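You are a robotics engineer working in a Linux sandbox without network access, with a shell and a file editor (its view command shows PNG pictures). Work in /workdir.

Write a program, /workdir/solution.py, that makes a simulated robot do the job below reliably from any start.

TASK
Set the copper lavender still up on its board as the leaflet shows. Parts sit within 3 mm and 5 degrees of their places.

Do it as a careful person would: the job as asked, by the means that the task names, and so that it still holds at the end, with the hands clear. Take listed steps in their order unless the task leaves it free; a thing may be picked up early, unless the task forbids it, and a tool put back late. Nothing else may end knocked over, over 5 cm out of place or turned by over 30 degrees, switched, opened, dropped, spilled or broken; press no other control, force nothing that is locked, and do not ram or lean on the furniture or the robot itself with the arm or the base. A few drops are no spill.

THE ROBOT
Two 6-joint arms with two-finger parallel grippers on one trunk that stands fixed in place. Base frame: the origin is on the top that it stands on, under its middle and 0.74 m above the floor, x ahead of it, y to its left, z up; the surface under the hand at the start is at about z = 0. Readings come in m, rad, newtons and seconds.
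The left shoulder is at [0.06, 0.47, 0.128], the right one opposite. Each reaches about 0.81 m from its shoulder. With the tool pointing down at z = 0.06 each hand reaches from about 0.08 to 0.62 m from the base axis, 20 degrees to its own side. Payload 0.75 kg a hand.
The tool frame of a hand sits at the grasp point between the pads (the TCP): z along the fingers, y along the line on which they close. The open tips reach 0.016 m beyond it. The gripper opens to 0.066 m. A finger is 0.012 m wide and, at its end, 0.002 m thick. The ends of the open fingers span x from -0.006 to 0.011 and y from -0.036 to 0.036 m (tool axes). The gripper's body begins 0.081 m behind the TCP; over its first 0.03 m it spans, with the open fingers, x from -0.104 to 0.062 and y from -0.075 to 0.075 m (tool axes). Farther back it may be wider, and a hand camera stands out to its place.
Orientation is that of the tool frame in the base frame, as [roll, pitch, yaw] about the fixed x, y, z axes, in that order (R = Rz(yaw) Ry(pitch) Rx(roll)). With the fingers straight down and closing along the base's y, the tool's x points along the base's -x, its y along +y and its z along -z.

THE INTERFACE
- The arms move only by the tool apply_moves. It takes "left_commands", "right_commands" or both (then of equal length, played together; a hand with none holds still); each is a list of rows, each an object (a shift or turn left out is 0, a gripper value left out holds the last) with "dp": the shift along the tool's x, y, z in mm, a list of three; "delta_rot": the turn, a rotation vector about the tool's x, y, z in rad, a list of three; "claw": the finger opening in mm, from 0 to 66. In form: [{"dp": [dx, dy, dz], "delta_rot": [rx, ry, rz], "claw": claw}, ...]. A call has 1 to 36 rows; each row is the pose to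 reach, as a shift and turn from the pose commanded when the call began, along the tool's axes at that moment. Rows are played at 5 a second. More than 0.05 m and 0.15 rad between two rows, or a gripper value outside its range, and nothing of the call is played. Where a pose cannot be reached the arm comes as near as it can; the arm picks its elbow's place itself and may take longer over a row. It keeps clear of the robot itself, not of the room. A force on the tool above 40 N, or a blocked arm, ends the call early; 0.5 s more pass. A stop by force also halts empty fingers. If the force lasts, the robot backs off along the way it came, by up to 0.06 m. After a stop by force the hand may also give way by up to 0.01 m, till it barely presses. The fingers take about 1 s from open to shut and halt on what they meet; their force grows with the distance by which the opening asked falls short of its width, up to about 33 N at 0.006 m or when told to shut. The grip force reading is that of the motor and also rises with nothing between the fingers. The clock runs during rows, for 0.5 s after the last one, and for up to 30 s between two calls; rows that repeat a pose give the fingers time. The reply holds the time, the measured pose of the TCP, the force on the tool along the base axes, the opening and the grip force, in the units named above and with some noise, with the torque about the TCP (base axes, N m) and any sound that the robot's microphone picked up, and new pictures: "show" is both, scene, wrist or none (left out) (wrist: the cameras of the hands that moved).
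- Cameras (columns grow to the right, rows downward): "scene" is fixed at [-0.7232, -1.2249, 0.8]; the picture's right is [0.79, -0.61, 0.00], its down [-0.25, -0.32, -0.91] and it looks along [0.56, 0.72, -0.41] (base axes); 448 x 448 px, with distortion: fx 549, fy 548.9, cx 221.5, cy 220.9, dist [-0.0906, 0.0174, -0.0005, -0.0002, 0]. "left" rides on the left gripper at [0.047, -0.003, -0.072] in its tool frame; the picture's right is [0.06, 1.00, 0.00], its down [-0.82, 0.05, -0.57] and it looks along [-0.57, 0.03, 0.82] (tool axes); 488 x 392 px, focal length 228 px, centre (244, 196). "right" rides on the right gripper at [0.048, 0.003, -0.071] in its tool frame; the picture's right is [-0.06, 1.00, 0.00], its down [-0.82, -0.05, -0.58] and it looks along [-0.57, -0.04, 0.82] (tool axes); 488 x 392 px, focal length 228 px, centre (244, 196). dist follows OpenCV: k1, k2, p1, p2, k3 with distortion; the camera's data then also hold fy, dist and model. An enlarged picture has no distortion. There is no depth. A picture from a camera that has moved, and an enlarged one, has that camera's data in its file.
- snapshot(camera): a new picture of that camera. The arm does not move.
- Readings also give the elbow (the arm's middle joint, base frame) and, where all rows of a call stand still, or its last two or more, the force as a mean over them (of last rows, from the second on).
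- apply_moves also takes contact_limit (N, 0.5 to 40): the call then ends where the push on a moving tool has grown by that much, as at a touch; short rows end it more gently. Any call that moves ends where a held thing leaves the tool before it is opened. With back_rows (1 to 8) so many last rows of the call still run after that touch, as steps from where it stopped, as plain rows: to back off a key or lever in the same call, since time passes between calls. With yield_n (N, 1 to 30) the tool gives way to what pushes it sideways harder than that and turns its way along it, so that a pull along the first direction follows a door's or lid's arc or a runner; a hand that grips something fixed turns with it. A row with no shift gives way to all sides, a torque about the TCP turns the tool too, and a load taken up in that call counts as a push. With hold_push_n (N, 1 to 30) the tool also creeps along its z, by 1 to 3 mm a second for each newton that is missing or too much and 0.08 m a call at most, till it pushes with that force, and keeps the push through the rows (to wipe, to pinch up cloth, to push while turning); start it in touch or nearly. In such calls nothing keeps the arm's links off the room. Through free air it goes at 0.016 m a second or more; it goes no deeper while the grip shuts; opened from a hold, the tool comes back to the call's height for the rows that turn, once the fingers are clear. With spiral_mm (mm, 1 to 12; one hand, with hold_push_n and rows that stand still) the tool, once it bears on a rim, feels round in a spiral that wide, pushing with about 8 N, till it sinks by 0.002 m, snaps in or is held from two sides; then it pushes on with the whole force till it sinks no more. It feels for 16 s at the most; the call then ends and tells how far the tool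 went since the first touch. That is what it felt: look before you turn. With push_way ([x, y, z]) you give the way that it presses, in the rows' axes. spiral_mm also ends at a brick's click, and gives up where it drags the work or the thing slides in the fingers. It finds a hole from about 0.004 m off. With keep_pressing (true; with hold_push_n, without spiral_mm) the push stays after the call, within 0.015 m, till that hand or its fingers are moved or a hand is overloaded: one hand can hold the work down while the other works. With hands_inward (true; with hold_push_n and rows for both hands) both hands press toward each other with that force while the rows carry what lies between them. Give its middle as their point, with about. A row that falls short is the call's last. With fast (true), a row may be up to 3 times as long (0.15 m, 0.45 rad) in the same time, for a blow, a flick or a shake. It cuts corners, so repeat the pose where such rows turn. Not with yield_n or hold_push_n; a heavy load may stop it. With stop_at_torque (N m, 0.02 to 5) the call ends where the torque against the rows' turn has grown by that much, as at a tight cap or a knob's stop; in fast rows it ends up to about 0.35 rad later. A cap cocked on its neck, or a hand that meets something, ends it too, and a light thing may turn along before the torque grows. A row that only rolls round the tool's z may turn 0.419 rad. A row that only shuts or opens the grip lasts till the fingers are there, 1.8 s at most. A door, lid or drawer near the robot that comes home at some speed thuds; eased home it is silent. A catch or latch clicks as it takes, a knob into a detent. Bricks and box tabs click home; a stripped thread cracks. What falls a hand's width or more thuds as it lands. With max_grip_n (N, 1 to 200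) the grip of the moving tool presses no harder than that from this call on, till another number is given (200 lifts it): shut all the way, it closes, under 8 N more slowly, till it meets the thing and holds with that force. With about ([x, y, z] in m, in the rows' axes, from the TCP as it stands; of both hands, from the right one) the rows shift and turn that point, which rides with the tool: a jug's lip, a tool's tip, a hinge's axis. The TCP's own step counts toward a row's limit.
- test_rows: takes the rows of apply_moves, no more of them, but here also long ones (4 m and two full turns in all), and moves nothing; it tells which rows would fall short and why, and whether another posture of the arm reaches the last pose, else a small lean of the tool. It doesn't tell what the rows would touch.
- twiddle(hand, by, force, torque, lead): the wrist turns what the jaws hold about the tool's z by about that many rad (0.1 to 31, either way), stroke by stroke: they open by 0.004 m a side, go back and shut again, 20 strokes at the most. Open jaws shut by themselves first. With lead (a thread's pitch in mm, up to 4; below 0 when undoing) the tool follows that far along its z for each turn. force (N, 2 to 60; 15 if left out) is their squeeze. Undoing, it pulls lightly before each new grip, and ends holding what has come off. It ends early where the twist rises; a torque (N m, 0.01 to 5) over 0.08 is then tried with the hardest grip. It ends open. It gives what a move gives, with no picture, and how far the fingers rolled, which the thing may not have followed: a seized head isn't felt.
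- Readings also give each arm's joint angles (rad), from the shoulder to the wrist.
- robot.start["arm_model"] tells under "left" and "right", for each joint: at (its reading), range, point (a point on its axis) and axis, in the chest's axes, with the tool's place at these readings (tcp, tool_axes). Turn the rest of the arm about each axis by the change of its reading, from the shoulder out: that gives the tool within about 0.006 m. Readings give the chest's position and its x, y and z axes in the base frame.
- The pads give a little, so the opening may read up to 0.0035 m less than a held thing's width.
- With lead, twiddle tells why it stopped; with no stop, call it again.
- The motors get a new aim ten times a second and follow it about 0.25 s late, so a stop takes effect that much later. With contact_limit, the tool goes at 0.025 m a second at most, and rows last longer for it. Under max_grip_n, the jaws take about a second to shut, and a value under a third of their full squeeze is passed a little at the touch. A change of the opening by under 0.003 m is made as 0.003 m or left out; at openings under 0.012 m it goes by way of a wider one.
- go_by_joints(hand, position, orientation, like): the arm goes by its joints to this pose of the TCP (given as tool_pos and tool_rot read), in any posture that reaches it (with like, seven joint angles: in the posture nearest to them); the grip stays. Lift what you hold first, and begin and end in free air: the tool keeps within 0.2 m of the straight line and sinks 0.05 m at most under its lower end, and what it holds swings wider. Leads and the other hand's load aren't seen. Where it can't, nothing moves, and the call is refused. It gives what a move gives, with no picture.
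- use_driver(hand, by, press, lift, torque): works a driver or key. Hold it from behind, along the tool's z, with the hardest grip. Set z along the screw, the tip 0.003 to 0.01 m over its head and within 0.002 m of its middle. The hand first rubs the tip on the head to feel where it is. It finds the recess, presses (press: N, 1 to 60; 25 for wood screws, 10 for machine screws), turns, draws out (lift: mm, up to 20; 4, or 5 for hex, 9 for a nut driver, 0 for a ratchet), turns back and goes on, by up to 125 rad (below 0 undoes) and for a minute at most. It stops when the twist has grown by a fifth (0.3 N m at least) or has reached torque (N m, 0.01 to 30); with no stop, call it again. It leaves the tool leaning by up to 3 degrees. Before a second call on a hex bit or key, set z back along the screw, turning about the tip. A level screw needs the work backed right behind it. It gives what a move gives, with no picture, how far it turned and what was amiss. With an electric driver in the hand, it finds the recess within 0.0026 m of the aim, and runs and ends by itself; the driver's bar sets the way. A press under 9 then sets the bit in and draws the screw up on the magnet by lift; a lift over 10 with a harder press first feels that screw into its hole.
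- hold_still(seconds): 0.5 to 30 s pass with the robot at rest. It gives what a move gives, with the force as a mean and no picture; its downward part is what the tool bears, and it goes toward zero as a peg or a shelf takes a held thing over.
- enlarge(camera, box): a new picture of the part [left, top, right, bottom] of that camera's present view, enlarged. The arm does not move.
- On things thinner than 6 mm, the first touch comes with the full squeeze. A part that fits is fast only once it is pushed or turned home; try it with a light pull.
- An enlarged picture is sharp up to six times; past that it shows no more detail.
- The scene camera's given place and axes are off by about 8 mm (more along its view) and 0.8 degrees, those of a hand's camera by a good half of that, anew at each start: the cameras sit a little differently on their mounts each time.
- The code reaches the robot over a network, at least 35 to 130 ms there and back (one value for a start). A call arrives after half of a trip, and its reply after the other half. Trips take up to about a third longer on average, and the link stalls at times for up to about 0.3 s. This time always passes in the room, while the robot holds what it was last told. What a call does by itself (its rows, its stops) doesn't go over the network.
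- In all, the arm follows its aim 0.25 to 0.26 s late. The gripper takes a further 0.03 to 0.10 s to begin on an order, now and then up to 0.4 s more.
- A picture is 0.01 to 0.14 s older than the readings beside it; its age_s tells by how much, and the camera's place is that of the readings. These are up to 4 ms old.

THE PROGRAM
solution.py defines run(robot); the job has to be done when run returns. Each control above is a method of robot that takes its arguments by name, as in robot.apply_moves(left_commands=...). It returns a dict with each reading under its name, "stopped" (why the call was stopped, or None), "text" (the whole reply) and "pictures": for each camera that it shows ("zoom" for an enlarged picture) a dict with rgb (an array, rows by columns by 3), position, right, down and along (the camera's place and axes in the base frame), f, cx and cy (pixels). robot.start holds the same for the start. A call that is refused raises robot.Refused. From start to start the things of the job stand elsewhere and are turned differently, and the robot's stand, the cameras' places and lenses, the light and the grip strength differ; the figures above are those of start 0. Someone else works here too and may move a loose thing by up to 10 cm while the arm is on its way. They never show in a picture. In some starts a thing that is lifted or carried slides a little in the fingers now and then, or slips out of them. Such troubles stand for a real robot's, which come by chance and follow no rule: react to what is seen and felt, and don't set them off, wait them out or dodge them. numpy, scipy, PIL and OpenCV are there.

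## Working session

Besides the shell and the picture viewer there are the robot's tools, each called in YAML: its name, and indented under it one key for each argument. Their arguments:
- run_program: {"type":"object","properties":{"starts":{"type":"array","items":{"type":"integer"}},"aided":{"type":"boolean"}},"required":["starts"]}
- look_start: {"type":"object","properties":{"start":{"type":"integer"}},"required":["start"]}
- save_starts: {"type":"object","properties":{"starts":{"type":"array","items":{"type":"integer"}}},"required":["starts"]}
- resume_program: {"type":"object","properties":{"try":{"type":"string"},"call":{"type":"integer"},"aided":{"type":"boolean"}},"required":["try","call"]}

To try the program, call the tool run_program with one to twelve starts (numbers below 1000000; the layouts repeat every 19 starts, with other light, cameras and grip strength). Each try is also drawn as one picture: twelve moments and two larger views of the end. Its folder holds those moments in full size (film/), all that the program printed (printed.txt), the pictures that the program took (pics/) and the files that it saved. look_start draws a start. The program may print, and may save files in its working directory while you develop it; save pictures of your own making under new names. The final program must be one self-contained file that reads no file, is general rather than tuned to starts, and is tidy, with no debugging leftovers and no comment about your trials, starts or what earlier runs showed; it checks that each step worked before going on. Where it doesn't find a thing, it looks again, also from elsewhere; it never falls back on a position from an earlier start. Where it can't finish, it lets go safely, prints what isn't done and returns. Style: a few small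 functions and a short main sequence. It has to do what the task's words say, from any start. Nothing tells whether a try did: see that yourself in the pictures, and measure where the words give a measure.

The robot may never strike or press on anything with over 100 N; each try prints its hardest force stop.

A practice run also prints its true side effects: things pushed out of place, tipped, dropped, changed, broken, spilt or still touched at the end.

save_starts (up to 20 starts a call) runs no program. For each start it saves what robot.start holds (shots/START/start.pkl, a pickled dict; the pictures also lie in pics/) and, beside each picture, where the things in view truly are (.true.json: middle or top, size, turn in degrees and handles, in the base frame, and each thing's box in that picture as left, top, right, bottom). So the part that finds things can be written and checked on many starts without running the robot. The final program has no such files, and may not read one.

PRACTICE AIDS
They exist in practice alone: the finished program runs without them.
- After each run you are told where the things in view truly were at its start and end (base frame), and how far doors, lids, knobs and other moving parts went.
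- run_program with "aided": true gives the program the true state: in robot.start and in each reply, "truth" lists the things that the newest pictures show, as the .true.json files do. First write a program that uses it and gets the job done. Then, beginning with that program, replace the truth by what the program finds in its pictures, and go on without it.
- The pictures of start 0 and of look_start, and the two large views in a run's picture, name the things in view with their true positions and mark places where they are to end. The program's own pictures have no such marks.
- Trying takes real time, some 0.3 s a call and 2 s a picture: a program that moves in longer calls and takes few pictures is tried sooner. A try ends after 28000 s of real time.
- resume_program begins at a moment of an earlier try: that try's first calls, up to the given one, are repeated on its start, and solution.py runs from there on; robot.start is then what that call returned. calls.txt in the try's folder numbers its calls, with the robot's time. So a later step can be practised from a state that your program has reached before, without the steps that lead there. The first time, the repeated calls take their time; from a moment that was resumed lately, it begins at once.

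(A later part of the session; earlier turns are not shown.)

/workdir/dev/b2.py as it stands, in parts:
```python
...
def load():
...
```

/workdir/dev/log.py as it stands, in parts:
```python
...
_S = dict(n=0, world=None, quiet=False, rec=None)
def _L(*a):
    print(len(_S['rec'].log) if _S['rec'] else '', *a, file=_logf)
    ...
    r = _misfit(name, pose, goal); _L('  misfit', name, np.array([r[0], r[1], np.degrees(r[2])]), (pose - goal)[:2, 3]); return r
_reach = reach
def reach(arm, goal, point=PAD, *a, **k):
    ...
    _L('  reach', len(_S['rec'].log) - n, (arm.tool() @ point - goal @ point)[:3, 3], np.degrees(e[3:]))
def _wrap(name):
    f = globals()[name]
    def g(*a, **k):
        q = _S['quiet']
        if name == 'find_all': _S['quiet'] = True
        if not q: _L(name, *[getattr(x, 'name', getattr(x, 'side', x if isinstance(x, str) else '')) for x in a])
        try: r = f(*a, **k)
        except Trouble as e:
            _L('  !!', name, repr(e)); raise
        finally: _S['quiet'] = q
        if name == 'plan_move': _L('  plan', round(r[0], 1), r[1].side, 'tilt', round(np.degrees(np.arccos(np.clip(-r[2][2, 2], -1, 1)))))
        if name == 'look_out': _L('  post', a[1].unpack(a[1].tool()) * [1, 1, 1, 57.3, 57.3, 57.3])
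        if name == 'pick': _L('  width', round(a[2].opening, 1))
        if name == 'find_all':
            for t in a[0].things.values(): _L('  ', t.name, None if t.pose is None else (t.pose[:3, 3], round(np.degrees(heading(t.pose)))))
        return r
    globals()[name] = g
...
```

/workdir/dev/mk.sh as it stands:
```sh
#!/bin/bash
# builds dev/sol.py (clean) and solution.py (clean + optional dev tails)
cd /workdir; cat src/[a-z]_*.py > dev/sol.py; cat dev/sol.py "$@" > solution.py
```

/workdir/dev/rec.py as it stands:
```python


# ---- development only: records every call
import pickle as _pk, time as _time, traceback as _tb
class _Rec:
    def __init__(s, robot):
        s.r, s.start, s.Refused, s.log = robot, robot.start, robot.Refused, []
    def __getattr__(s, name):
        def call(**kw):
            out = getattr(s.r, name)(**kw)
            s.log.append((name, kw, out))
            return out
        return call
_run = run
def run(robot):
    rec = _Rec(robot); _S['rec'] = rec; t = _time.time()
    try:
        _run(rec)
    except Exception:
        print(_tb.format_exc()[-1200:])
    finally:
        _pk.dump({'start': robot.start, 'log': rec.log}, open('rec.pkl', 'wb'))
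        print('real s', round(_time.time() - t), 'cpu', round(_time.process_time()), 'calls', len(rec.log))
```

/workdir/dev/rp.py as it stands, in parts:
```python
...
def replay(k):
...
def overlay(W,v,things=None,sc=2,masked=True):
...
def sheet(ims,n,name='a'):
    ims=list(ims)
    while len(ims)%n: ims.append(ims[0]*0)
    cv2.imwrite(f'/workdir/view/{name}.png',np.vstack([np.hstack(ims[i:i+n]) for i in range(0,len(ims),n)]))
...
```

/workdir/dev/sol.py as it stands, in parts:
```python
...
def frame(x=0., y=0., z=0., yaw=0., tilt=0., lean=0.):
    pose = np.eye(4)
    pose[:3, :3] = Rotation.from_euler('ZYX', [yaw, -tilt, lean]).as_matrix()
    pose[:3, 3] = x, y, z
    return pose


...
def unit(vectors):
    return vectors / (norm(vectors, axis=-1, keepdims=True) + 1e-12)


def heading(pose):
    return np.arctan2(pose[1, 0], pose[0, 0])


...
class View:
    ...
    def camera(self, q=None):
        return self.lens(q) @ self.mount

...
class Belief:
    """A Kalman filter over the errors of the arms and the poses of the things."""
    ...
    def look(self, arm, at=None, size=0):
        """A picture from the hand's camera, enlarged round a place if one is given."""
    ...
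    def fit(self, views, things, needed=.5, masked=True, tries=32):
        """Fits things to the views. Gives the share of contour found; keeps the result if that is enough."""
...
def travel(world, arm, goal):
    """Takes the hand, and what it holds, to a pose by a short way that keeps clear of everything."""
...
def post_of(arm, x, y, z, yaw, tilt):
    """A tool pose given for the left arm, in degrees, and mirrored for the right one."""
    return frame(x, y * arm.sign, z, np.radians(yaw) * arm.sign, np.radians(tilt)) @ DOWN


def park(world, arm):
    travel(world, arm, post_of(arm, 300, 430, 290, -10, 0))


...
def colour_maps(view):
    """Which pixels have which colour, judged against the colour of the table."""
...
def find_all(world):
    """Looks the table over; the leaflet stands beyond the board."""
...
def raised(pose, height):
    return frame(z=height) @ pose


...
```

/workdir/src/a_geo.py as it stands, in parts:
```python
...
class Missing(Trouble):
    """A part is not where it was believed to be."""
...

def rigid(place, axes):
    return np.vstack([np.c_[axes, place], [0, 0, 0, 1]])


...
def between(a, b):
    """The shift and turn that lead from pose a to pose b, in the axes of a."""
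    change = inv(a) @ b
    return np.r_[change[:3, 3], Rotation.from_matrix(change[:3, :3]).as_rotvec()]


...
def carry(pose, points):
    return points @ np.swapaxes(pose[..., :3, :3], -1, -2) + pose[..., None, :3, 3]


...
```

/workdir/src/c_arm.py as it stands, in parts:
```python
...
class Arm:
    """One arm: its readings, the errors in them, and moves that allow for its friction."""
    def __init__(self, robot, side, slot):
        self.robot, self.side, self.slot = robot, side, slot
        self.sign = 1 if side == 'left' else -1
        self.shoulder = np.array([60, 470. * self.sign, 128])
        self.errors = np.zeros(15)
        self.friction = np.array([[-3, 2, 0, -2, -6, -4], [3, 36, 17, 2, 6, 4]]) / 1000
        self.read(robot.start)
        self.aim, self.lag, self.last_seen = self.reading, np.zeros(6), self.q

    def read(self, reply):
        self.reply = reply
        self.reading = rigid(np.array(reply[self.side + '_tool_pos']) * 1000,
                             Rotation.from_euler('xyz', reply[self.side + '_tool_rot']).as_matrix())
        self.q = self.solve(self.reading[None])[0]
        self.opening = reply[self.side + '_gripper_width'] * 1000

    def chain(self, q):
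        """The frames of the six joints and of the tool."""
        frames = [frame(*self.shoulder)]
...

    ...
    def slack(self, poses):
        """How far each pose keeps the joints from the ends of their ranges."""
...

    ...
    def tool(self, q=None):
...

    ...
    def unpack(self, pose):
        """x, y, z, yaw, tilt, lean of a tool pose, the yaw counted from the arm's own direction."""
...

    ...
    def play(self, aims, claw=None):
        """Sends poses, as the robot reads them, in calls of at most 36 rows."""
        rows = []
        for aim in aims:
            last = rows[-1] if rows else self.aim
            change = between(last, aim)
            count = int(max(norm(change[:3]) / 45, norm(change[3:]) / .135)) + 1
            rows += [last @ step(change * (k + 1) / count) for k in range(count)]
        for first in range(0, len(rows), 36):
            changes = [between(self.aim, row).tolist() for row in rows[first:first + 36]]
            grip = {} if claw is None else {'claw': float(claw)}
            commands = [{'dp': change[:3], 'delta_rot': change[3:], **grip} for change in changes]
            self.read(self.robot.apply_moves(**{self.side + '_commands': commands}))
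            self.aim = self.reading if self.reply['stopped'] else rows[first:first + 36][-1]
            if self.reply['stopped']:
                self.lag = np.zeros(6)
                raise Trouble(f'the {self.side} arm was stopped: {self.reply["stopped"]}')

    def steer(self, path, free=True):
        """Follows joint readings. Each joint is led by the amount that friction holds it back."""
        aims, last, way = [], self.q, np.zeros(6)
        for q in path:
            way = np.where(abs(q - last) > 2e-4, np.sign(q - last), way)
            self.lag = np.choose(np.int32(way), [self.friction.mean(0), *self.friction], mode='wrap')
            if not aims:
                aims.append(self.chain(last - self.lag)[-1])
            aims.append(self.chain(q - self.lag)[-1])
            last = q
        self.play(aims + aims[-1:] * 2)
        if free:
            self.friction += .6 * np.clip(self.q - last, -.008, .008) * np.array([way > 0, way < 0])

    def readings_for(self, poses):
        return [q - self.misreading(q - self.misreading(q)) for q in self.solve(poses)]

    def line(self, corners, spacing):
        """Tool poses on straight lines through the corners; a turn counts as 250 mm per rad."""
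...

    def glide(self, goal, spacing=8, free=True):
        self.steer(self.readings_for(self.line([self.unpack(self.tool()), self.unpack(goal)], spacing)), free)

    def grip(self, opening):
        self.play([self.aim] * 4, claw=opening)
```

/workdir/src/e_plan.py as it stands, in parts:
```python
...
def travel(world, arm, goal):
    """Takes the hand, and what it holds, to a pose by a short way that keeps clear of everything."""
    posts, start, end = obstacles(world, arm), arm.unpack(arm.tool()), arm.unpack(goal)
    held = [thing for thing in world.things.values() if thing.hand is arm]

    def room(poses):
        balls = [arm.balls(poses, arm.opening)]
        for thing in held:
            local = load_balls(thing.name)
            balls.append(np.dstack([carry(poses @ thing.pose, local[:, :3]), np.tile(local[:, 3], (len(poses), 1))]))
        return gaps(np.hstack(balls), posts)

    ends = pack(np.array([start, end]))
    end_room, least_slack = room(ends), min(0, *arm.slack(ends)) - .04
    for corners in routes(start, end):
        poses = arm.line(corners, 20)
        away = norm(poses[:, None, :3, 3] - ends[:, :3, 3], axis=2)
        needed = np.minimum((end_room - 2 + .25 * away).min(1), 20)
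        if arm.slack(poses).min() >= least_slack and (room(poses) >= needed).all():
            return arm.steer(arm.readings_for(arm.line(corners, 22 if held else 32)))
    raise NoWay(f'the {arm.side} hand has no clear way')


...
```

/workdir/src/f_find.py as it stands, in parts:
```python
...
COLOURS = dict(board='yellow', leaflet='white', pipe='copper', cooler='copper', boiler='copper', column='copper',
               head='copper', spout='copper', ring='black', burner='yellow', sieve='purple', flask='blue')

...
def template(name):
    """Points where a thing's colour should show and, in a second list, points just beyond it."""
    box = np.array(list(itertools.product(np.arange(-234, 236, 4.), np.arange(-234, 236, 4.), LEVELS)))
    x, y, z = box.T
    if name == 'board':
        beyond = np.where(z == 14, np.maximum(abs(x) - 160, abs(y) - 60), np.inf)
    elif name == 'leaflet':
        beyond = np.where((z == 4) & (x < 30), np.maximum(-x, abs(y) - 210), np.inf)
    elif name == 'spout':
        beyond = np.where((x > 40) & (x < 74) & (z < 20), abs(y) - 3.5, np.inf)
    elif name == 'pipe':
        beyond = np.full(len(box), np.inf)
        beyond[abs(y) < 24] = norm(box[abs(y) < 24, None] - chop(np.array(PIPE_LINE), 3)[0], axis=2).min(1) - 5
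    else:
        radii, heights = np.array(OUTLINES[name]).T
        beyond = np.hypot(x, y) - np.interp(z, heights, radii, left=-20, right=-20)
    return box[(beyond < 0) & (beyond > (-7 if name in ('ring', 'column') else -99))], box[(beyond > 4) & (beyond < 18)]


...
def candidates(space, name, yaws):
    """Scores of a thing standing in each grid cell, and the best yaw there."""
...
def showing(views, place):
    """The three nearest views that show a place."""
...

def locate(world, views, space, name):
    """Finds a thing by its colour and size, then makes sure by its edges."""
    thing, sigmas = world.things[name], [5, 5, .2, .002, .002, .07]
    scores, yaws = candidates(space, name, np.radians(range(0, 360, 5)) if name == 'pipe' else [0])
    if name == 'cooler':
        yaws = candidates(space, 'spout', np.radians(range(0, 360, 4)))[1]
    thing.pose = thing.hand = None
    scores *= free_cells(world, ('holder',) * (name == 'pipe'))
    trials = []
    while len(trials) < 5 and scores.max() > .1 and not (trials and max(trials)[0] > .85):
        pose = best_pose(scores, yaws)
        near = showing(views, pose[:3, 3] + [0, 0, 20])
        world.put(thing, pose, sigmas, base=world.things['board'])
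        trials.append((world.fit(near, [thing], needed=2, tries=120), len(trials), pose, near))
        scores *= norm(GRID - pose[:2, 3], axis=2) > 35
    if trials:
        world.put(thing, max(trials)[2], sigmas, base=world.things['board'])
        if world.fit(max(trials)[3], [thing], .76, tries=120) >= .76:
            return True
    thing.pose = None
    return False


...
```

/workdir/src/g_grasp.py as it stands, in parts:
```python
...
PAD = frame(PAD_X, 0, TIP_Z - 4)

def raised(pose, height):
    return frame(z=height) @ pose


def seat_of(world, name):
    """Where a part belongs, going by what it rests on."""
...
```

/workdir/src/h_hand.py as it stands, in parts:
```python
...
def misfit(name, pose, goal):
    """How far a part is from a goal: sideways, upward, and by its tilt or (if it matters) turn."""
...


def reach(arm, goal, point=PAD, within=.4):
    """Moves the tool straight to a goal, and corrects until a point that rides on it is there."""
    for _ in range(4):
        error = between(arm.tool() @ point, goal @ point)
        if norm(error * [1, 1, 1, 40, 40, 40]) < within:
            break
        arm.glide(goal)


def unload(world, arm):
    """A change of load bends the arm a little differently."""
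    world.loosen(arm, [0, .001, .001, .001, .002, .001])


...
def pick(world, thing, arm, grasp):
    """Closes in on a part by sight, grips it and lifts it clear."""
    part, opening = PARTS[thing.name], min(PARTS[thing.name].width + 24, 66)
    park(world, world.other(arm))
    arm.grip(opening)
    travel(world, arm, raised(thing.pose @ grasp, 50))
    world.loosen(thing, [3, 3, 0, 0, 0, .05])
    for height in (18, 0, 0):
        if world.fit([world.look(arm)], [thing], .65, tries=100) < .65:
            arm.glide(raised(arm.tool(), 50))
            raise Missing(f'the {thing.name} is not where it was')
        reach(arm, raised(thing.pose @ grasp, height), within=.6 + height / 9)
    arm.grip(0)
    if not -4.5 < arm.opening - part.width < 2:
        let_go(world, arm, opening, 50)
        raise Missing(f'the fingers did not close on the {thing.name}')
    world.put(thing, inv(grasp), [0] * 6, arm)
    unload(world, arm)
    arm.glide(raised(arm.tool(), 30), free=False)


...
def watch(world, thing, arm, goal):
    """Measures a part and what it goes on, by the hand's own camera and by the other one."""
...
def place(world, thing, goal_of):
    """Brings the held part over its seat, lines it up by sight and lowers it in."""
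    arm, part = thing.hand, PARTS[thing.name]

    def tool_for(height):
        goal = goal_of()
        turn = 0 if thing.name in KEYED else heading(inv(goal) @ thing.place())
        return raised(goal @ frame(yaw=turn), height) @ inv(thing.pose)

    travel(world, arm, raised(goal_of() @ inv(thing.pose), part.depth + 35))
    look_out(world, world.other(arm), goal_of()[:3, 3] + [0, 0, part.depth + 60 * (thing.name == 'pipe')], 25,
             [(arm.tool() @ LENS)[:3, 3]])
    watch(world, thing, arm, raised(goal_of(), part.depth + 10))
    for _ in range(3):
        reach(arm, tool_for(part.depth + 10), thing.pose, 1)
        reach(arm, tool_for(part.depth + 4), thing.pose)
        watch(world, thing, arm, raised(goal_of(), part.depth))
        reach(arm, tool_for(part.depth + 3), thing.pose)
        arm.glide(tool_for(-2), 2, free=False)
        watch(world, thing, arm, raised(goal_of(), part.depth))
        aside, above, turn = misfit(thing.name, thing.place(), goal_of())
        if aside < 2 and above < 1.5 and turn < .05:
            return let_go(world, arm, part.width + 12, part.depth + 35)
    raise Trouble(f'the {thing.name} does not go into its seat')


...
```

```bash
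cd /workdir && python3 - <<'E'
s=open('src/c_arm.py').read()
a=s.index('    def steer('); b=s.index('    def readings_for')
s=s[:a]+'''    def steer(self, path, learn=True):
        """Follows joint readings. Each joint is led by the amount that friction holds it back."""
        aims, last, run = [], self.q, np.zeros(6)
        for q in path:
            change = (q - last) * (abs(q - last) > 2e-4)
            run = np.where(change * run < 0, change, run + change)
            lag = np.choose(np.int32(np.sign(run)), [self.friction.mean(0), *self.friction], mode='wrap')
            aims += [self.chain(one - lag)[-1] for one in ([q] if aims else [last, q])]
            last = q
        self.play(aims + aims[-1:] * 2)
        if learn:
            self.friction += .5 * np.clip(self.q - last, -.012, .012) * np.array([run > .012, run < -.012])

'''+s[b:]
s=s.replace('''    def glide(self, goal, spacing=8, free=True):
        self.steer(self.readings_for(self.line([self.unpack(self.tool()), self.unpack(goal)], spacing)), free)
''','''    def glide(self, *poses, spacing=8, learn=True):
        self.steer(self.readings_for(self.line([self.unpack(pose) for pose in (self.tool(), *poses)], spacing)), learn)
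''')
s=s.replace("self.aim, self.lag, self.last_seen = self.reading, np.zeros(6), self.q","self.aim, self.last_seen = self.reading, self.q").replace("                self.lag = np.zeros(6)\n","")
open('src/c_arm.py','w').write(s)
E
cat > dev/p6.py <<'E'


def run(robot):
    world = Belief(robot); out = []
    for arm in world.arms: park(world, arm)
    arm = world.arms[0]; R = np.random.default_rng(1)
    for k in range(28):
        post = (R.uniform(250, 380), R.uniform(40, 200), R.uniform(200, 240), R.uniform(-100, 0), R.uniform(0, 20))
        goal = post_of(arm, *post)
        if arm.slack(np.array([goal, raised(goal, 35)])).min() < .05: continue
        travel(world, arm, raised(goal, 35)); mode = k % 3
        side = unit(np.cross(goal[:3, 3] - arm.shoulder, [0, 0, 1])); rad = np.cross([0, 0, 1], side)
        B = np.array([rad, side, [0, 0, 1]]); aim = goal; E = []
        up, s = [(8, 3), (12, 5), (10, 0)][mode]
        for it in range(4):
            arm.glide(frame(*(side * s + [0, 0, up])) @ aim, aim, spacing=2, learn=False)
            e = (arm.tool() - goal)[:3, 3]; E.append(B @ e)
            aim = frame(*(-e * (.9 if it == 0 else .7))) @ aim
        p0 = arm.tool()[:3, 3]
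        for it in range(3):
            arm.play([raised(arm.aim, -h) for h in (1.7, 3.3, 5, 5)])
            E.append(B @ (arm.tool()[:3, 3] - p0 + [0, 0, 5 * it + 5]))
        out.append((mode, np.array(E)))
    _pk2.dump(out, open('out.pkl', 'wb'))
E
bash dev/mk.sh dev/log.py dev/p6.py dev/rec.py
```

```text
(no output)
```

run_program:
  starts: [0]

```text
start 0: the program ran to its end; ended at 606 s after 218 calls; force stops 0; side effects: none; picture: runs/012_start0/film.png
truly, at the start (base frame, m): spirit burner middle [0.15, 0.131, 0.016], turned -56.0 degrees; iron stove ring middle [0.139, 0.24, 0.024], turned 81.0 degrees; copper boiler middle [0.385, 0.163, 0.032], turned -178.0 degrees; copper column middle [0.221, 0.362, 0.025], turned -93.0 degrees; lavender sieve middle [0.386, -0.001, 0.017], turned -153.0 degrees; copper onion head middle [0.438, 0.325, 0.031], turned -102.0 degrees; blue glass flask middle [0.144, -0.172, 0.02], turned -168.0 degrees; copper cooler middle [0.036, -0.297, 0.046], turned 45.0 degrees; swan neck pipe middle [0.422, -0.245, 0.077], turned -83.0 degrees; pipe holder middle [0.422, -0.245, 0.045], turned -83.0 degrees; leaflet middle [0.599, 0.025, 0.133], turned -89.0 degrees
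truly, at the end (base frame, m): spirit burner middle [0.15, 0.131, 0.016], turned -56.0 degrees; iron stove ring middle [0.139, 0.24, 0.024], turned 81.0 degrees; copper boiler middle [0.385, 0.163, 0.032], turned -178.0 degrees; copper column middle [0.221, 0.362, 0.025], turned -93.0 degrees; lavender sieve middle [0.386, -0.001, 0.017], turned -153.0 degrees; copper onion head middle [0.438, 0.325, 0.031], turned -102.0 degrees; blue glass flask middle [0.144, -0.172, 0.02], turned -168.0 degrees; copper cooler middle [0.036, -0.297, 0.046], turned 45.0 degrees; swan neck pipe middle [0.422, -0.245, 0.077], turned -83.0 degrees; leaflet middle [0.599, 0.025, 0.133], turned -89.0 degrees; pipe holder middle [0.422, -0.245, 0.045], turned -83.0 degrees
real s 331 cpu 2 calls 218
```

```bash
cd /workdir && python3 - <<'E'
import pickle,numpy as np
np.set_printoptions(precision=1,suppress=True,linewidth=200)
o=pickle.load(open('runs/012_start0/out.pkl','rb'))
for m in range(3):
    E=np.array([e for k,e in o if k==m]); print(m,len(E))
    for e in E: print('  ',*e)
    print(' rms',*[r.round(2).tolist() for r in np.sqrt((E**2).mean(0))])
E
```

```text
0 10
   [0.6 1.  6.4] [ 0.3  1.6 -0.4] [ 0.7 -0.  -0.7] [ 0.1 -0.8 -1.4] [-0.7 -0.1 -0.7] [-0.8 -0.   0.8] [-0.8 -0.   1.1]
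   [0.5 3.3 3.4] [ 0.4 -2.1  0.8] [-0.4  1.8  0.5] [-0.1  1.2 -0.2] [ 0.1 -0.8 -0.4] [-0.1 -0.9 -0.2] [ 0.1 -1.1  1.6]
   [0.8 2.4 4.6] [-0.2  1.2 -0.7] [-0.9  0.9 -0.3] [ 1.1 -0.4  4.3] [-0.4 -1.  -2.7] [-0.6 -1.2 -3.4] [-1.8 -1.1 -3.9]
   [-0.1  0.9  6.3] [ 1.1 -0.8 -3.8] [-0.2  0.7  2.5] [ 1.3  0.2 -2.4] [-0.9 -1.  -1.5] [-0.5 -1.1 -0.8] [-0.4 -1.4  0.4]
   [ 1.9  2.2 -1.9] [ 0.7 -0.7  0.8] [-0.2 -0.1 -0.8] [-0.7  0.5  1. ] [ 0.  -0.1  0.5] [ 0.3 -0.3  0.1] [-0.2 -0.1  0.2]
   [1.5 1.3 3.9] [-0.1 -0.1 -2. ] [-0.5  0.5  1.4] [-0.5  0.6  1.1] [ 0.7 -0.3  1.4] [ 0.3 -0.3  1.4] [-0.2 -0.4  1.6]
   [ 2.1  0.7 -4.2] [ 0.9  0.  -0.7] [ 0.2 -0.5 -0.1] [-1.  -0.1  3.8] [ 0.8 -0.5  1.2] [ 0.7 -0.6 -1.7] [ 0.6 -0.5 -2.9]
   [0.6 1.1 1.7] [ 0.6 -1.  -3.9] [0. 1. 4.] [-0.1 -1.1 -2.9] [ 0.5 -0.6  0.4] [ 1.7 -0.4  0.4] [ 1.2 -0.5 -0.3]
   [0.6 0.6 0.1] [-0.1 -0.7  0.1] [-0.   0.7 -0.7] [ 0.4 -0.1 -0.4] [ 0.  -0.6 -0. ] [ 0.1 -0.6  0.4] [-0.2 -0.7  0.6]
   [ 2.4 -0.  -1.2] [0.  0.2 0.2] [-1.3  0.2 -0.7] [0.4 0.1 0.3] [ 0.1 -0.4  0.2] [-0.1 -0.3  0.6] [-0.2 -0.5  1.4]
 rms [1.34, 1.63, 3.92] [0.57, 1.03, 1.89] [0.59, 0.81, 1.64] [0.69, 0.64, 2.27] [0.55, 0.62, 1.18] [0.69, 0.68, 1.36] [0.77, 0.77, 1.8]
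1 8
   [1.3 2.7 2.6] [-0.3  0.9 -0.9] [ 1.  -0.8  1.3] [-1.9 -0.1  5.6] [ 0.3 -0.9  1.1] [ 0.3 -1.2  1.7] [-1.  -1.   0.7]
   [0.4 4.  5.1] [-0.1  1.  -0.5] [ 0.2 -1.4 -0.1] [-0.2 -0.3  0.1] [-0.3  0.1 -0.2] [-0.6  0.1  0.4] [ 0.1 -0.   2.3]
   [1.3 1.1 4.6] [ 0.3  0.2 -1.7] [-0.2 -0.3 -3.2] [0.8 0.1 1.5] [-1.1 -0.2 -1. ] [-1.  -0.2 -0.7] [-0.4 -0.4  0.6]
   [1.4 1.4 1.1] [ 0.1  0.6 -0.2] [-0.4  0.9  1.1] [ 0.4 -0.1  2.1] [-1.2 -0.2 -1.3] [-0.6 -0.2  0. ] [-0.9 -0.2  0.5]
   [ 1.7 -0.9  2.7] [-0.  -0.3 -4.1] [0.3 0.  0.8] [-0.4  0.5  2. ] [ 0.2 -0.6 -0.5] [ 0.1 -0.5 -0.8] [-0.  -0.6 -0.6]
   [ 0.9  0.8 -1.6] [-0.1 -0.1  0.6] [0.8 0.3 0.4] [-0.9 -1.   2.4] [ 0.4 -0.2  0.9] [ 0.1 -0.3  0.4] [-0.1 -0.3 -0.3]
   [ 1.8  1.4 -0.4] [-0.9 -0.5 -1.6] [-0.1 -0.8  1.4] [0.5 1.  0.2] [-0.3 -1.4 -0.1] [-0.1 -1.2  0.6] [-0.8 -1.1 -0.6]
   [ 2.3  0.1 -2.6] [-0.5 -0.5 -2.1] [-0.2  0.5  2.1] [-0.5  0.   1.6] [-0.2 -0.  -0.2] [ 0.1 -0.   1.6] [-0.6 -0.1  0.1]
 rms [1.49, 1.92, 3.01] [0.4, 0.6, 1.88] [0.5, 0.75, 1.58] [0.84, 0.54, 2.51] [0.63, 0.65, 0.79] [0.47, 0.64, 0.95] [0.62, 0.6, 0.95]
2 9
   [0.1 1.  7. ] [ 0.4  1.4 -1.6] [-0.3 -0.6 -0.2] [0.  0.7 0.1] [-0.1  0.2  0.1] [0.2 0.1 1.4] [-0.2 -0.1  1.4]
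   [1.2 0.4 1.1] [-0.1  0.3  1.8] [ 0.2 -0.1 -0.1] [-0.3 -0.9 -1.6] [0.2 0.2 0.8] [0.6 0.1 1.1] [0.7 0.3 1.3]
   [-0.3 -0.3  3.6] [ 1.2 -0.8  0.8] [ 0.7  0.6 -3. ] [0.3 0.4 2.3] [-0.1 -0.2  0. ] [-0.5 -0.3 -0. ] [ 0.  -0.   0.1]
   [0.9 0.9 1.2] [-0.6  0.4  1.5] [ 0.8  0.4 -0.3] [ 0.2 -0.1  0.2] [ 0.  -0.2 -0.4] [ 0.2 -0.2  1.5] [ 0.  -0.2  1.7]
   [ 1.5 -0.1  2.1] [ 0.1  0.3 -0.7] [0.  0.2 2.1] [-0.3  0.2  2. ] [-0.2 -0.2 -0.3] [-0.4 -0.3 -1.1] [-0.4 -0.3  0. ]
   [1.4 0.2 0.9] [ 0.6 -0.7 -0.3] [-0.3  0.1  0.7] [ 0.4 -0.1  0.4] [0.6 0.2 0.4] [ 0.2  0.  -0.7] [1.2 0.1 0.5]
   [ 0.2 -0.1  1. ] [ 0.3 -0.1 -1.6] [ 0.3 -0.1  0.2] [-0.3 -0.1  0.6] [0.4 0.2 1.7] [-0.1  0.1  0.3] [ 0.1 -0.   0.9]
   [ 1.1 -0.8 -0.1] [-0.3  1.6 -0.7] [-0.4 -1.5 -0.2] [0.4 1.2 0.4] [ 0.2 -0.1  0.4] [-0.2 -0.   0.7] [ 0.6 -0.1  0.7]
   [1.6 0.5 2. ] [ 0.3  0.1 -1.5] [-0.8  0.3  0.1] [ 0.5 -0.   1.2] [-0.6 -0.3 -1. ] [-0.8 -0.3 -0.9] [-0.1  0.   0.8]
 rms [1.08, 0.56, 2.89] [0.54, 0.83, 1.28] [0.52, 0.6, 1.26] [0.33, 0.57, 1.25] [0.33, 0.2, 0.75] [0.41, 0.21, 0.97] [0.52, 0.18, 0.99]
```

```bash
cd /workdir && python3 - <<'E'
import pickle,cv2,numpy as np
L=pickle.load(open('runs/010_start0/rec.pkl','rb'))['log']
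ims=[L[55][2]['pictures']['zoom']['rgb'],L[95][2]['pictures']['zoom']['rgb']]
L=pickle.load(open('runs/011_start0/rec.pkl','rb'))['log']
z=[o['pictures']['zoom']['rgb'] for n,k,o in L if n=='enlarge']
ims+=[z[0],z[-1]]
ims=[cv2.resize(i[::-1,::-1,::-1],(830,666),interpolation=cv2.INTER_CUBIC) for i in ims]
cv2.imwrite('view/a.png',np.vstack([np.hstack(ims[:2]),np.hstack(ims[2:])]))
E
```

```text
(no output)
```

View /workdir/view/a.png

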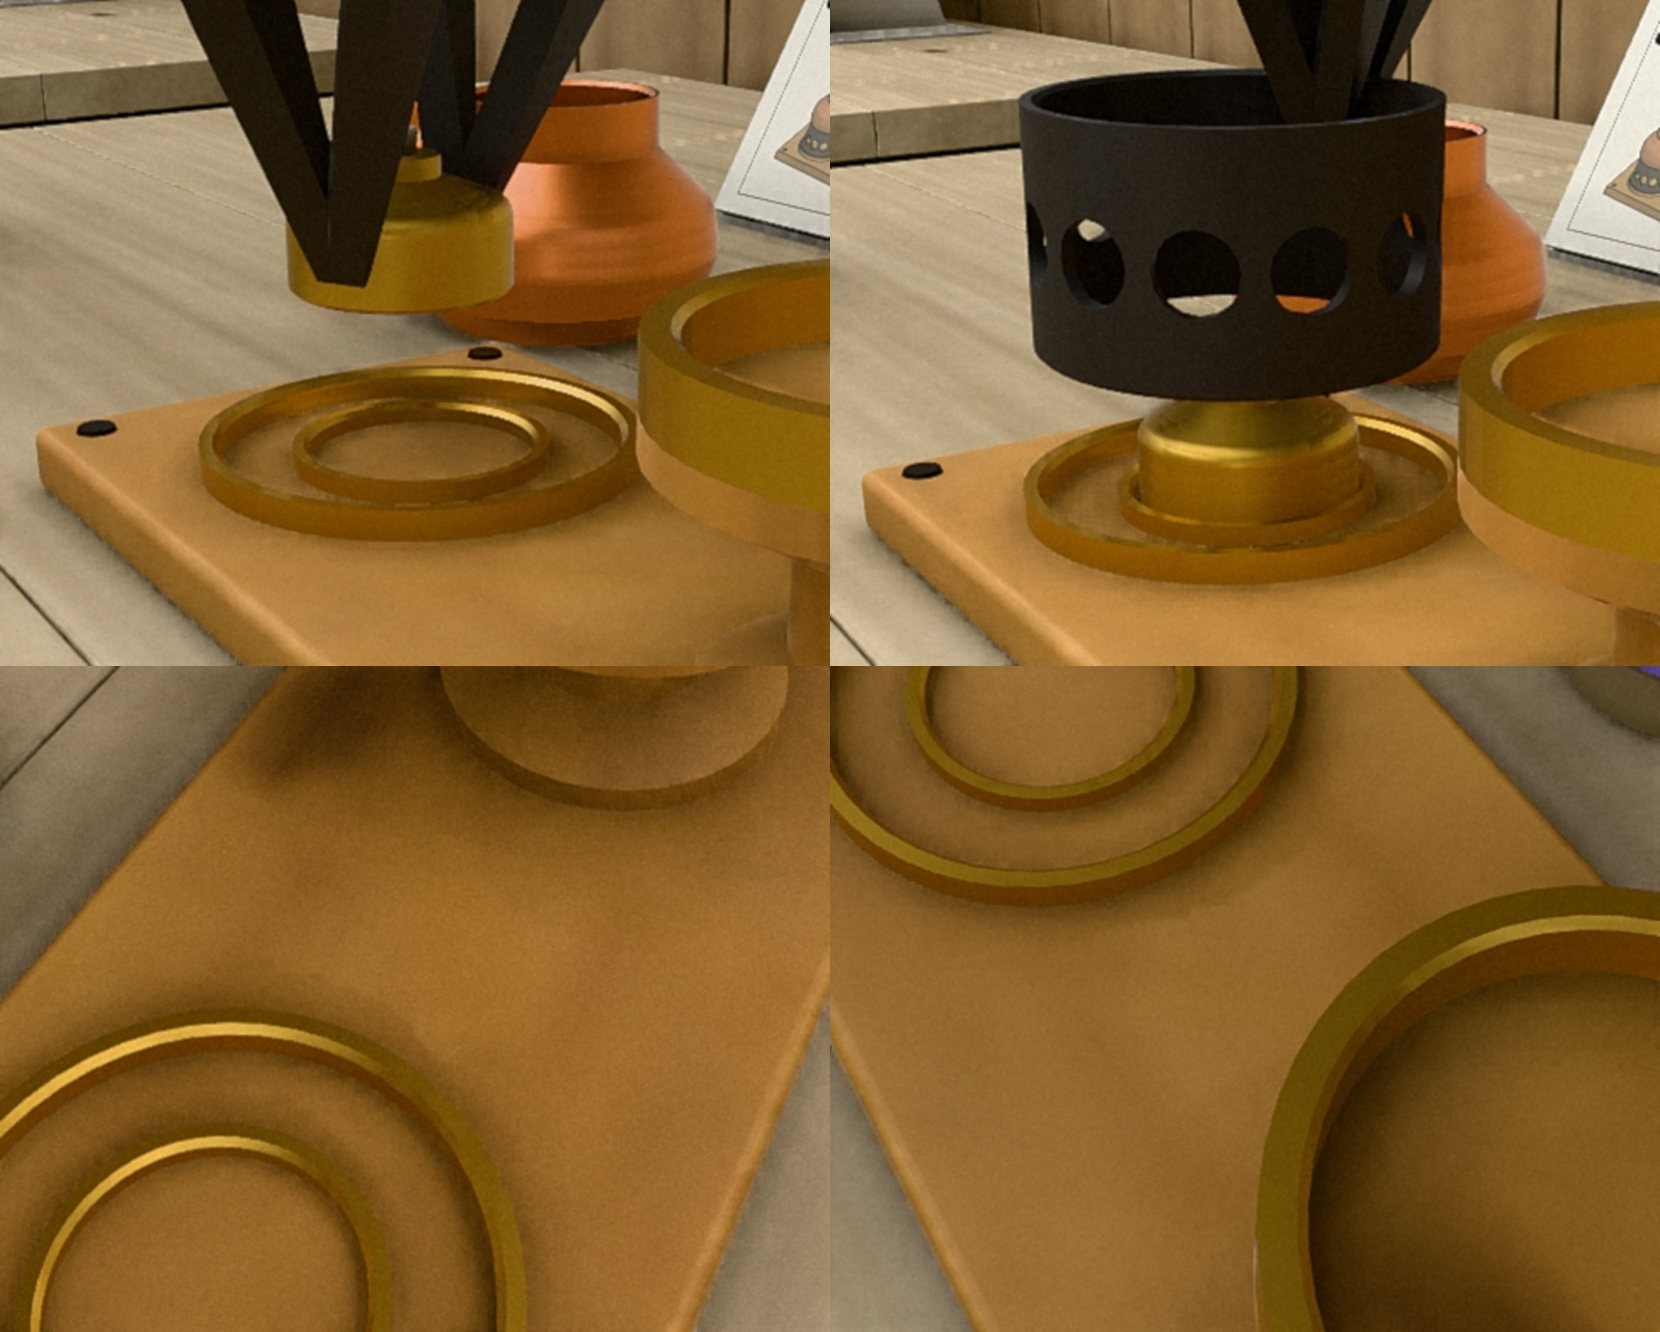

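```bash
cd /workdir && cat > dev/t8.py <<'E'
from rp import *
import itertools
W,g=replay('runs/010_start0/rec.pkl'); V=list(itertools.islice(g,18)); sol.survey=lambda w,p:V
find_all(W); th=W.things['cooler']; print(th.pose[:3,3],np.degrees(heading(th.pose)))
near=sorted(V,key=lambda v:norm(v.camera()[:3,3]-th.pose[:3,3]))[:8]
ims=[]
for v in near:
    m=colour_maps(v); im=overlay(W,v,sc=1); im=v.rgb[:,:,::-1].copy(); im2=im.copy(); im2[m['copper']>0]=(0,0,255); im2[v.clear==0]//=2
    ims.append(im2)
sheet(ims,4)
E
OMP_NUM_THREADS=1 python3 dev/t8.py
```

```text
[  22.47 -311.95   -0.  ] -178.5637646828016
```

View /workdir/view/a.png

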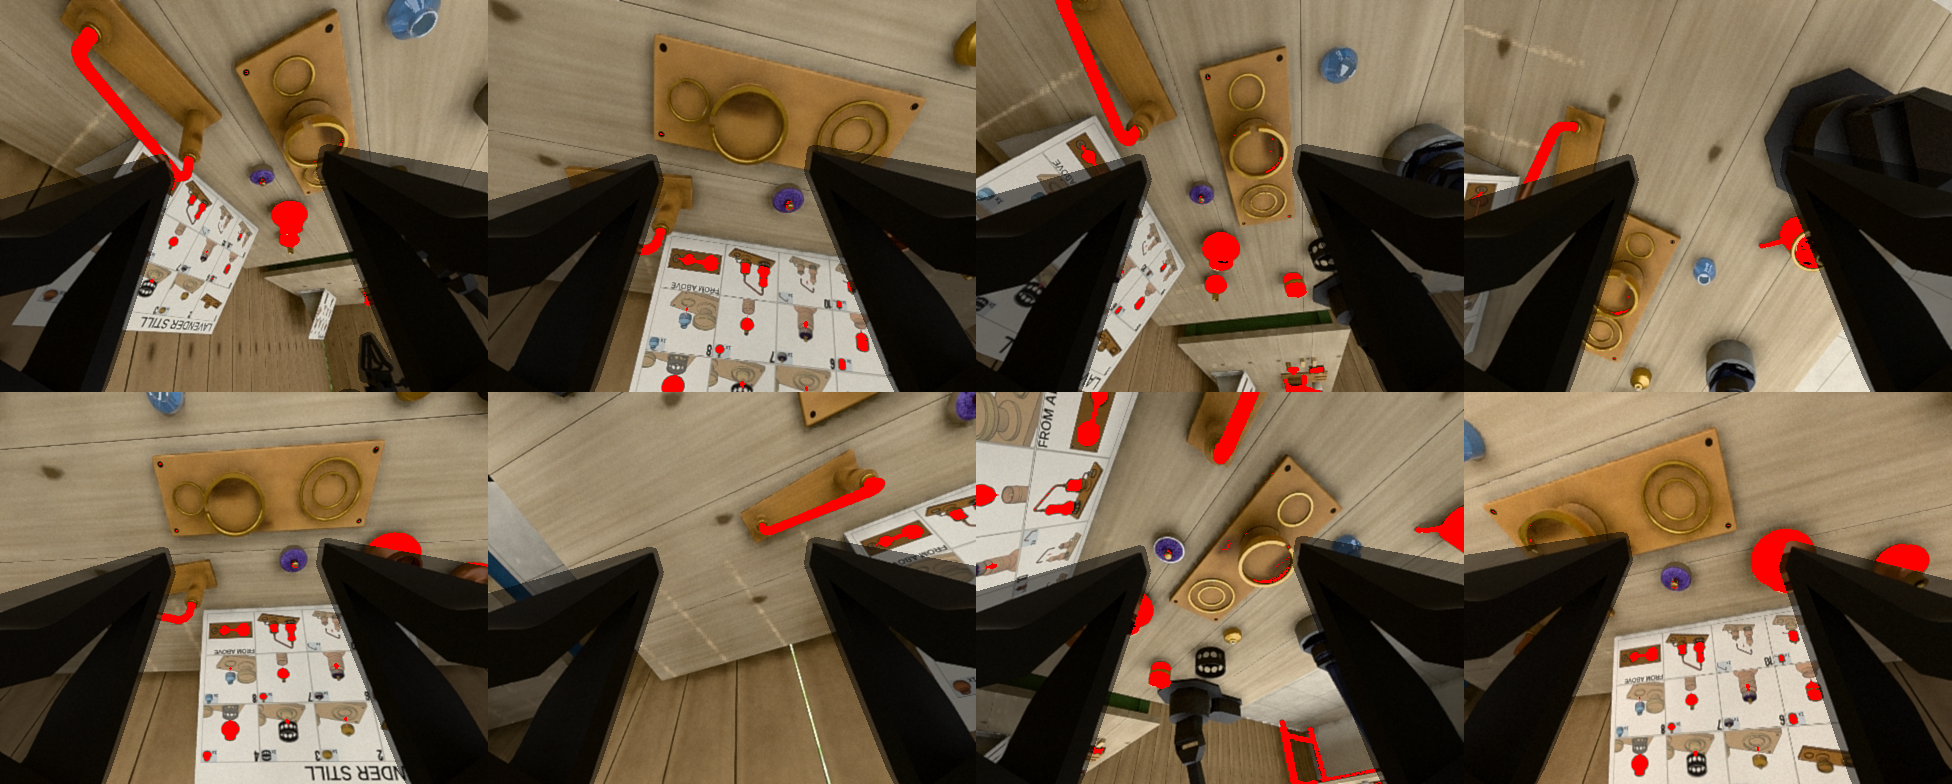

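```bash
cd /workdir && python3 - <<'E'
s=open('src/f_find.py').read()
s=s.replace("""    elif name == 'spout':
        beyond = np.where((x > 40) & (x < 74) & (z < 20), abs(y) - 3.5, np.inf)
""","").replace(" spout='copper',","")
s=s.replace("""    if name == 'cooler':
        yaws = candidates(space, 'spout', np.radians(range(0, 360, 4)))[1]
""","")
s=s.replace("""        near = showing(views, pose[:3, 3] + [0, 0, 20])
""","""        near = showing(views, pose[:3, 3] + [0, 0, 20])
        if name == 'cooler':
            pose = turn_to_spout(near, pose)
""")
s=s.replace("def locate(",'''def turn_to_spout(views, pose):
    """Turns the cooler's pose to where a thin piece of copper sticks out."""
    poses = np.array([pose @ frame(yaw=yaw) for yaw in np.radians(range(0, 360, 3))])
    probes = carry(poses, np.array([(x, y, 9) for y in (-11, 0, 11) for x in range(42, 70, 3)]))
    scores = 0
    for view in views:
        pixels = np.float32(view.pixels(carry(inv(view.camera()), probes)))
        left, on, right = np.split(cv2.remap(colour_maps(view)['copper'], pixels, None, cv2.INTER_LINEAR), 3, 1)
        scores += (on * (1 - left) * (1 - right)).sum(1)
    return poses[np.argmax(scores + np.roll(scores, 1) + np.roll(scores, -1))]


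def locate(''')
open('src/f_find.py','w').write(s)

s=open('src/c_arm.py').read()
s=s.replace("self.aim, self.last_seen = self.reading, self.q","self.aim, self.last_seen, self.trim = self.reading, self.q, np.zeros(3)")
s=s.replace('''    def glide(self, *poses, spacing=8, learn=True):
        self.steer(self.readings_for(self.line([self.unpack(pose) for pose in (self.tool(), *poses)], spacing)), learn)
''','''    def glide(self, *poses, spacing=5):
        self.steer(self.readings_for(self.line([self.unpack(pose) for pose in (self.tool(), *poses)], spacing)))

    def reach(self, goal, point, within):
        """Comes straight down on a goal, again and again, till a point that rides on the tool is there."""
        for _ in range(6):
            aim = frame(*self.trim) @ goal
            self.glide(raised(aim, 10), aim, spacing=3)
            error = (self.tool() @ point - goal @ point)[:3, 3]
            self.trim -= np.clip(error, -6, 6) * [.7, .7, .55]
            if norm(error * [1, 1, .35]) < within:
                break

    def sink(self, depth):
        self.play([raised(self.aim, -down) for down in np.r_[np.linspace(0, depth, int(depth / 2) + 2)[1:], depth, depth]])
''')
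s=s.replace("def steer(self, path, learn=True)","def steer(self, path, learn=False)")
s=s.replace("self.play([self.aim] * 4, claw=opening)","self.play([self.aim] * 4, claw=min(opening, 66))")
open('src/c_arm.py','w').write(s)

s=open('src/e_plan.py').read()
s=s.replace("""            return arm.steer(arm.readings_for(arm.line(corners, 22 if held else 32)))""","""            arm.trim[:] = 0
            return arm.steer(arm.readings_for(arm.line(corners, 22 if held else 32)), learn=True)""")
open('src/e_plan.py','w').write(s)

s=open('src/g_grasp.py').read()
s=s.replace('''def raised(pose, height):
    return frame(z=height) @ pose


''','')
open('src/g_grasp.py','w').write(s)
s=open('src/a_geo.py').read()
s=s.replace('''def rigid(''','''def raised(pose, height):
    return frame(z=height) @ pose


def rigid(''')
open('src/a_geo.py','w').write(s)

s=open('src/h_hand.py').read()
a=s.index('def reach('); b=s.index('def unload')
s=s[:a]+s[b:]
s=s.replace("""    for height in (18, 0, 0):
        if world.fit([world.look(arm)], [thing], .65, tries=100) < .65:
            arm.glide(raised(arm.tool(), 50))
            raise Missing(f'the {thing.name} is not where it was')
        reach(arm, raised(thing.pose @ grasp, height), within=.6 + height / 9)
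""","""    for height, within in ((20, 2), (0, 1), (0, 1.4)):
        if world.fit([world.look(arm)], [thing], .65, tries=100) < .65:
            arm.glide(raised(arm.tool(), 50))
            raise Missing(f'the {thing.name} is not where it was')
        goal = raised(thing.pose @ grasp, height)
        if norm((arm.tool() - goal)[:3, 3] * [1, 1, .35]) > within:
            arm.reach(goal, PAD, within)
""")
s=s.replace(", free=False)",")")
s=s.replace("""        reach(arm, tool_for(part.depth + 10), thing.pose, 1)
        reach(arm, tool_for(part.depth + 4), thing.pose)
        watch(world, thing, arm, raised(goal_of(), part.depth))
        reach(arm, tool_for(part.depth + 3), thing.pose)
        arm.glide(tool_for(-2), 2)
""","""        arm.reach(tool_for(part.depth + 10), thing.pose, 2)
        watch(world, thing, arm, raised(goal_of(), part.depth))
        arm.reach(tool_for(part.depth + 5), thing.pose, .65)
        arm.sink(misfit(thing.name, thing.place(), goal_of())[1] + 3)
""")
open('src/h_hand.py','w').write(s)

s=open('dev/log.py').read()
a=s.index('_reach = reach'); b=s.index('def _wrap')
s=s[:a]+'''_reach = Arm.reach
def _reach2(arm, goal, point, *a, **k):
    n = len(_S['rec'].log); _reach(arm, goal, point, *a, **k); e = between(goal @ point, arm.tool() @ point)
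    _L('  reach', len(_S['rec'].log) - n, (arm.tool() @ point - goal @ point)[:3, 3].round(1), np.degrees(e[3:]).round(1))
Arm.reach = _reach2
'''+s[b:]
open('dev/log.py','w').write(s)
E
bash dev/mk.sh dev/log.py dev/rec.py; OMP_NUM_THREADS=1 python3 dev/t8.py;  OMP_NUM_THREADS=1 python3 dev/t4.py | cut -c1-70
```

```text
[  22.99 -311.96    0.03] 44.45292075407455
19 leaf [ 7. -8.] -2 [ 1 -5] -1 [ 9 -4] [0 1] -1 [10  0] [ 9 -5] [7 1]
20 leaf [7. 3.] 2 [11  0] 1 [8 0] [10  0] 1 [6 0] [9 5] [7 2] [5 2] [8
21 leaf [-4.  2.] 4 [-4 -1] 0 [-5  0] [-5  0] 0 [-6 -1] [-8  2] [-6  0
22 leaf [ 9. -4.] -4 [ 5 -4] 0 [ 6 -4] [ 3 -5] 0 [ 6 -3] [ 3 -3] [ 2 -
23 leaf [ 4. 14.] -2 [2 9] 2 [2 2] [0 8] 0 [-5  5] [-2  5] [-5  4] [-2
24 leaf [ 615. -100.] 2 [8 0] 0 [6 2] [ 1 -4] -176 [-1  2] [-1  5] [2 
25 leaf [-2.  4.] 2 [ 1 -1] 0 [-1 -6] [-1 -1] 0 [0 0] [-2 -1] [-4  0] 
27 leaf [ 8. -4.] 2 [6 0] 0 [10  0] [6 3] -2 [8 1] [ 7 -3] [10  0] [10
30 leaf [605. -55.] 2 [-2  0] 0 [-2  2] [-3 -1] 0 [0 3] [-3  3] [-3  3
32 leaf [3. 2.] 2 [ 1 -4] 0 [ 4 -1] [-1 -1] -1 [1 1] [-1  3] [0 4] [3 
```

run_program:
  starts: [0]

```text
start 0: the program ran to its end; ended at 166 s after 86 calls; force stops 0; side effects: ls burner is still touched; picture: runs/013_start0/film.png
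truly, at the start (base frame, m): spirit burner middle [0.15, 0.131, 0.016], turned -56.0 degrees; iron stove ring middle [0.139, 0.24, 0.024], turned 81.0 degrees; copper boiler middle [0.385, 0.163, 0.032], turned -178.0 degrees; copper column middle [0.221, 0.362, 0.025], turned -93.0 degrees; lavender sieve middle [0.386, -0.001, 0.017], turned -153.0 degrees; copper onion head middle [0.438, 0.325, 0.031], turned -102.0 degrees; blue glass flask middle [0.144, -0.172, 0.02], turned -168.0 degrees; copper cooler middle [0.036, -0.297, 0.046], turned 45.0 degrees; swan neck pipe middle [0.422, -0.245, 0.077], turned -83.0 degrees; pipe holder middle [0.422, -0.245, 0.045], turned -83.0 degrees; leaflet middle [0.599, 0.025, 0.133], turned -89.0 degrees
truly, at the end (base frame, m): spirit burner middle [0.267, 0.041, 0.034], turned -48.0 degrees; iron stove ring middle [0.139, 0.24, 0.024], turned 81.0 degrees; copper boiler middle [0.385, 0.163, 0.032], turned -178.0 degrees; copper column middle [0.221, 0.362, 0.025], turned -93.0 degrees; lavender sieve middle [0.386, -0.001, 0.017], turned -153.0 degrees; copper onion head middle [0.438, 0.325, 0.031], turned -102.0 degrees; blue glass flask middle [0.144, -0.172, 0.02], turned -168.0 degrees; copper cooler middle [0.036, -0.297, 0.046], turned 45.0 degrees; swan neck pipe middle [0.422, -0.245, 0.077], turned -83.0 degrees; pipe holder middle [0.422, -0.245, 0.045], turned -83.0 degrees; leaflet middle [0.599, 0.025, 0.133], turned -89.0 degrees
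Traceback (most recent call last):
  File "solution.py", line 1211, in run
    _run(rec)
    ~~~~^^^^^
  File "solution.py", line 1128, in run
    fit_part(world, name)
    ~~~~~~~~^^^^^^^^^^^^^
  File "solution.py", line 1116, in fit_part
    place(world, thing, lambda: seat_of(world, name) @ turn)
    ~~~~~^^^^^^^^^^^^^^^^^^^^^^^^^^^^^^^^^^^^^^^^^^^^^^^^^^^
  File "solution.py", line 1177, in g
    try: r = f(*a, **k)
             ~^^^^^^^^^
  File "solution.py", line 1095, in place
    raise Trouble(f'the {thing.name} does not go into its seat')
<run_path>.Trouble: the burner does not go into its seat

real s 132 cpu 12 calls 86
```

```bash
cd /workdir && tail -n +14 runs/013_start0/log.txt | cut -c1-150
```

```text
38    fingers None
38 plan_move  burner  
38   plan 0.0 left tilt 0
38 pick  burner left 
42   fit burner 0.94 at [160.54 128.64  -0.07] d [ 0.6  -2.63  0.  ] [-0. -0.  0.]
44   reach 2 [-0.6 -1.2  2. ] [-0.7 -0.7  0.9]
45   fit burner 0.97 at [160.54 128.79  -0.06] d [0.   0.15 0.01] [ 0.  -0.1 -0. ]
46   reach 1 [-0.2 -0.1  0.1] [-0.8 -0.5  1.1]
47   fit burner 0.97 at [160.52 128.73  -0.06] d [-0.02 -0.06  0.  ] [-0. -0.  0.]
49   width 42.0
49 place  burner 
50 look_out  right   
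51   post [ 153.75 -173.61  107.84   60.93   35.64   -1.13]
53   fit board 0.34 at [274.82 -52.92  -0.  ] d [-0.  0. -0.] [ 0. -0.  0.]
53   fit burner 0.75 at [274.26  39.9   50.7 ] d [ 1.02 -0.86  0.87] [ 0.5  0.5 -0. ]
55   reach 2 [-0.9  0.7 -0.8] [-0.  -0.1 -0.4]
57   fit board 0.3 at [274.8  -52.96  -0.  ] d [ 0. -0.  0.] [ 0. -0. -0.]
57   fit burner 0.82 at [275.79  43.24  27.46] d [-0.19  0.75  0.22] [-0.7 -0.5  0. ]
58   reach 1 [0.1 0.5 0.7] [-0.1 -0.2 -0.4]
58   misfit burner [0.5  8.73 0.23] [0.13 0.49]
61   fit board 0.33 at [274.8  -52.97  -0.  ] d [-0.  0.  0.] [ 0. -0. -0.]
61   fit burner 0.85 at [277.77  41.26  20.55] d [-0.66  0.73  1.  ] [-0.3  0.6 -0. ]
61   misfit burner [1.39 6.05 1.01] [ 1.17 -0.75]
64   reach 3 [-1.4  0.4 -0.5] [ 0.3 -0.  -0.5]
66   fit board 0.33 at [274.78 -52.97  -0.  ] d [-0. -0.  0.] [ 0. -0.  0.]
66   fit burner 0.84 at [274.89  42.48  26.82] d [-0.15 -0.19 -0.35] [0.3 0.2 0. ]
71   reach 5 [0.2 0.6 0.3] [ 0.2 -0.1 -0.2]
71   misfit burner [0.64 8.29 0.23] [0.16 0.62]
74   fit board 0.28 at [274.77 -52.93  -0.  ] d [ 0.  0. -0.] [-0.  0.  0.]
74   fit burner 0.87 at [278.34  39.71  21.13] d [0.39 0.36 0.58] [-0.2 -0.  -0. ]
74   misfit burner [2.91 6.63 0.91] [ 1.76 -2.33]
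75   reach 1 [ 0.2  0.  -1.8] [ 0.2 -0.1 -0.1]
77   fit board 0.33 at [274.78 -52.94  -0.  ] d [0. 0. 0.] [0. 0. 0.]
77   fit burner 0.89 at [276.77  41.65  26.29] d [ 0.03 -0.24  0.24] [0.1 0.2 0. ]
83   reach 6 [-0.3  0.3 -0.8] [ 0.1 -0.3  0.3]
83   misfit burner [0.41 7.24 0.26] [-0.3   0.28]
86   fit board 0.32 at [274.76 -52.95  -0.  ] d [-0.  0.  0.] [-0. -0. -0.]
86   fit burner 0.85 at [276.98  40.37  20.79] d [-0.09  0.18 -0.88] [0.5 0.3 0. ]
86   misfit burner [1.71 6.29 0.34] [ 0.42 -1.66]
86   !! place Trouble('the burner does not go into its seat')
```

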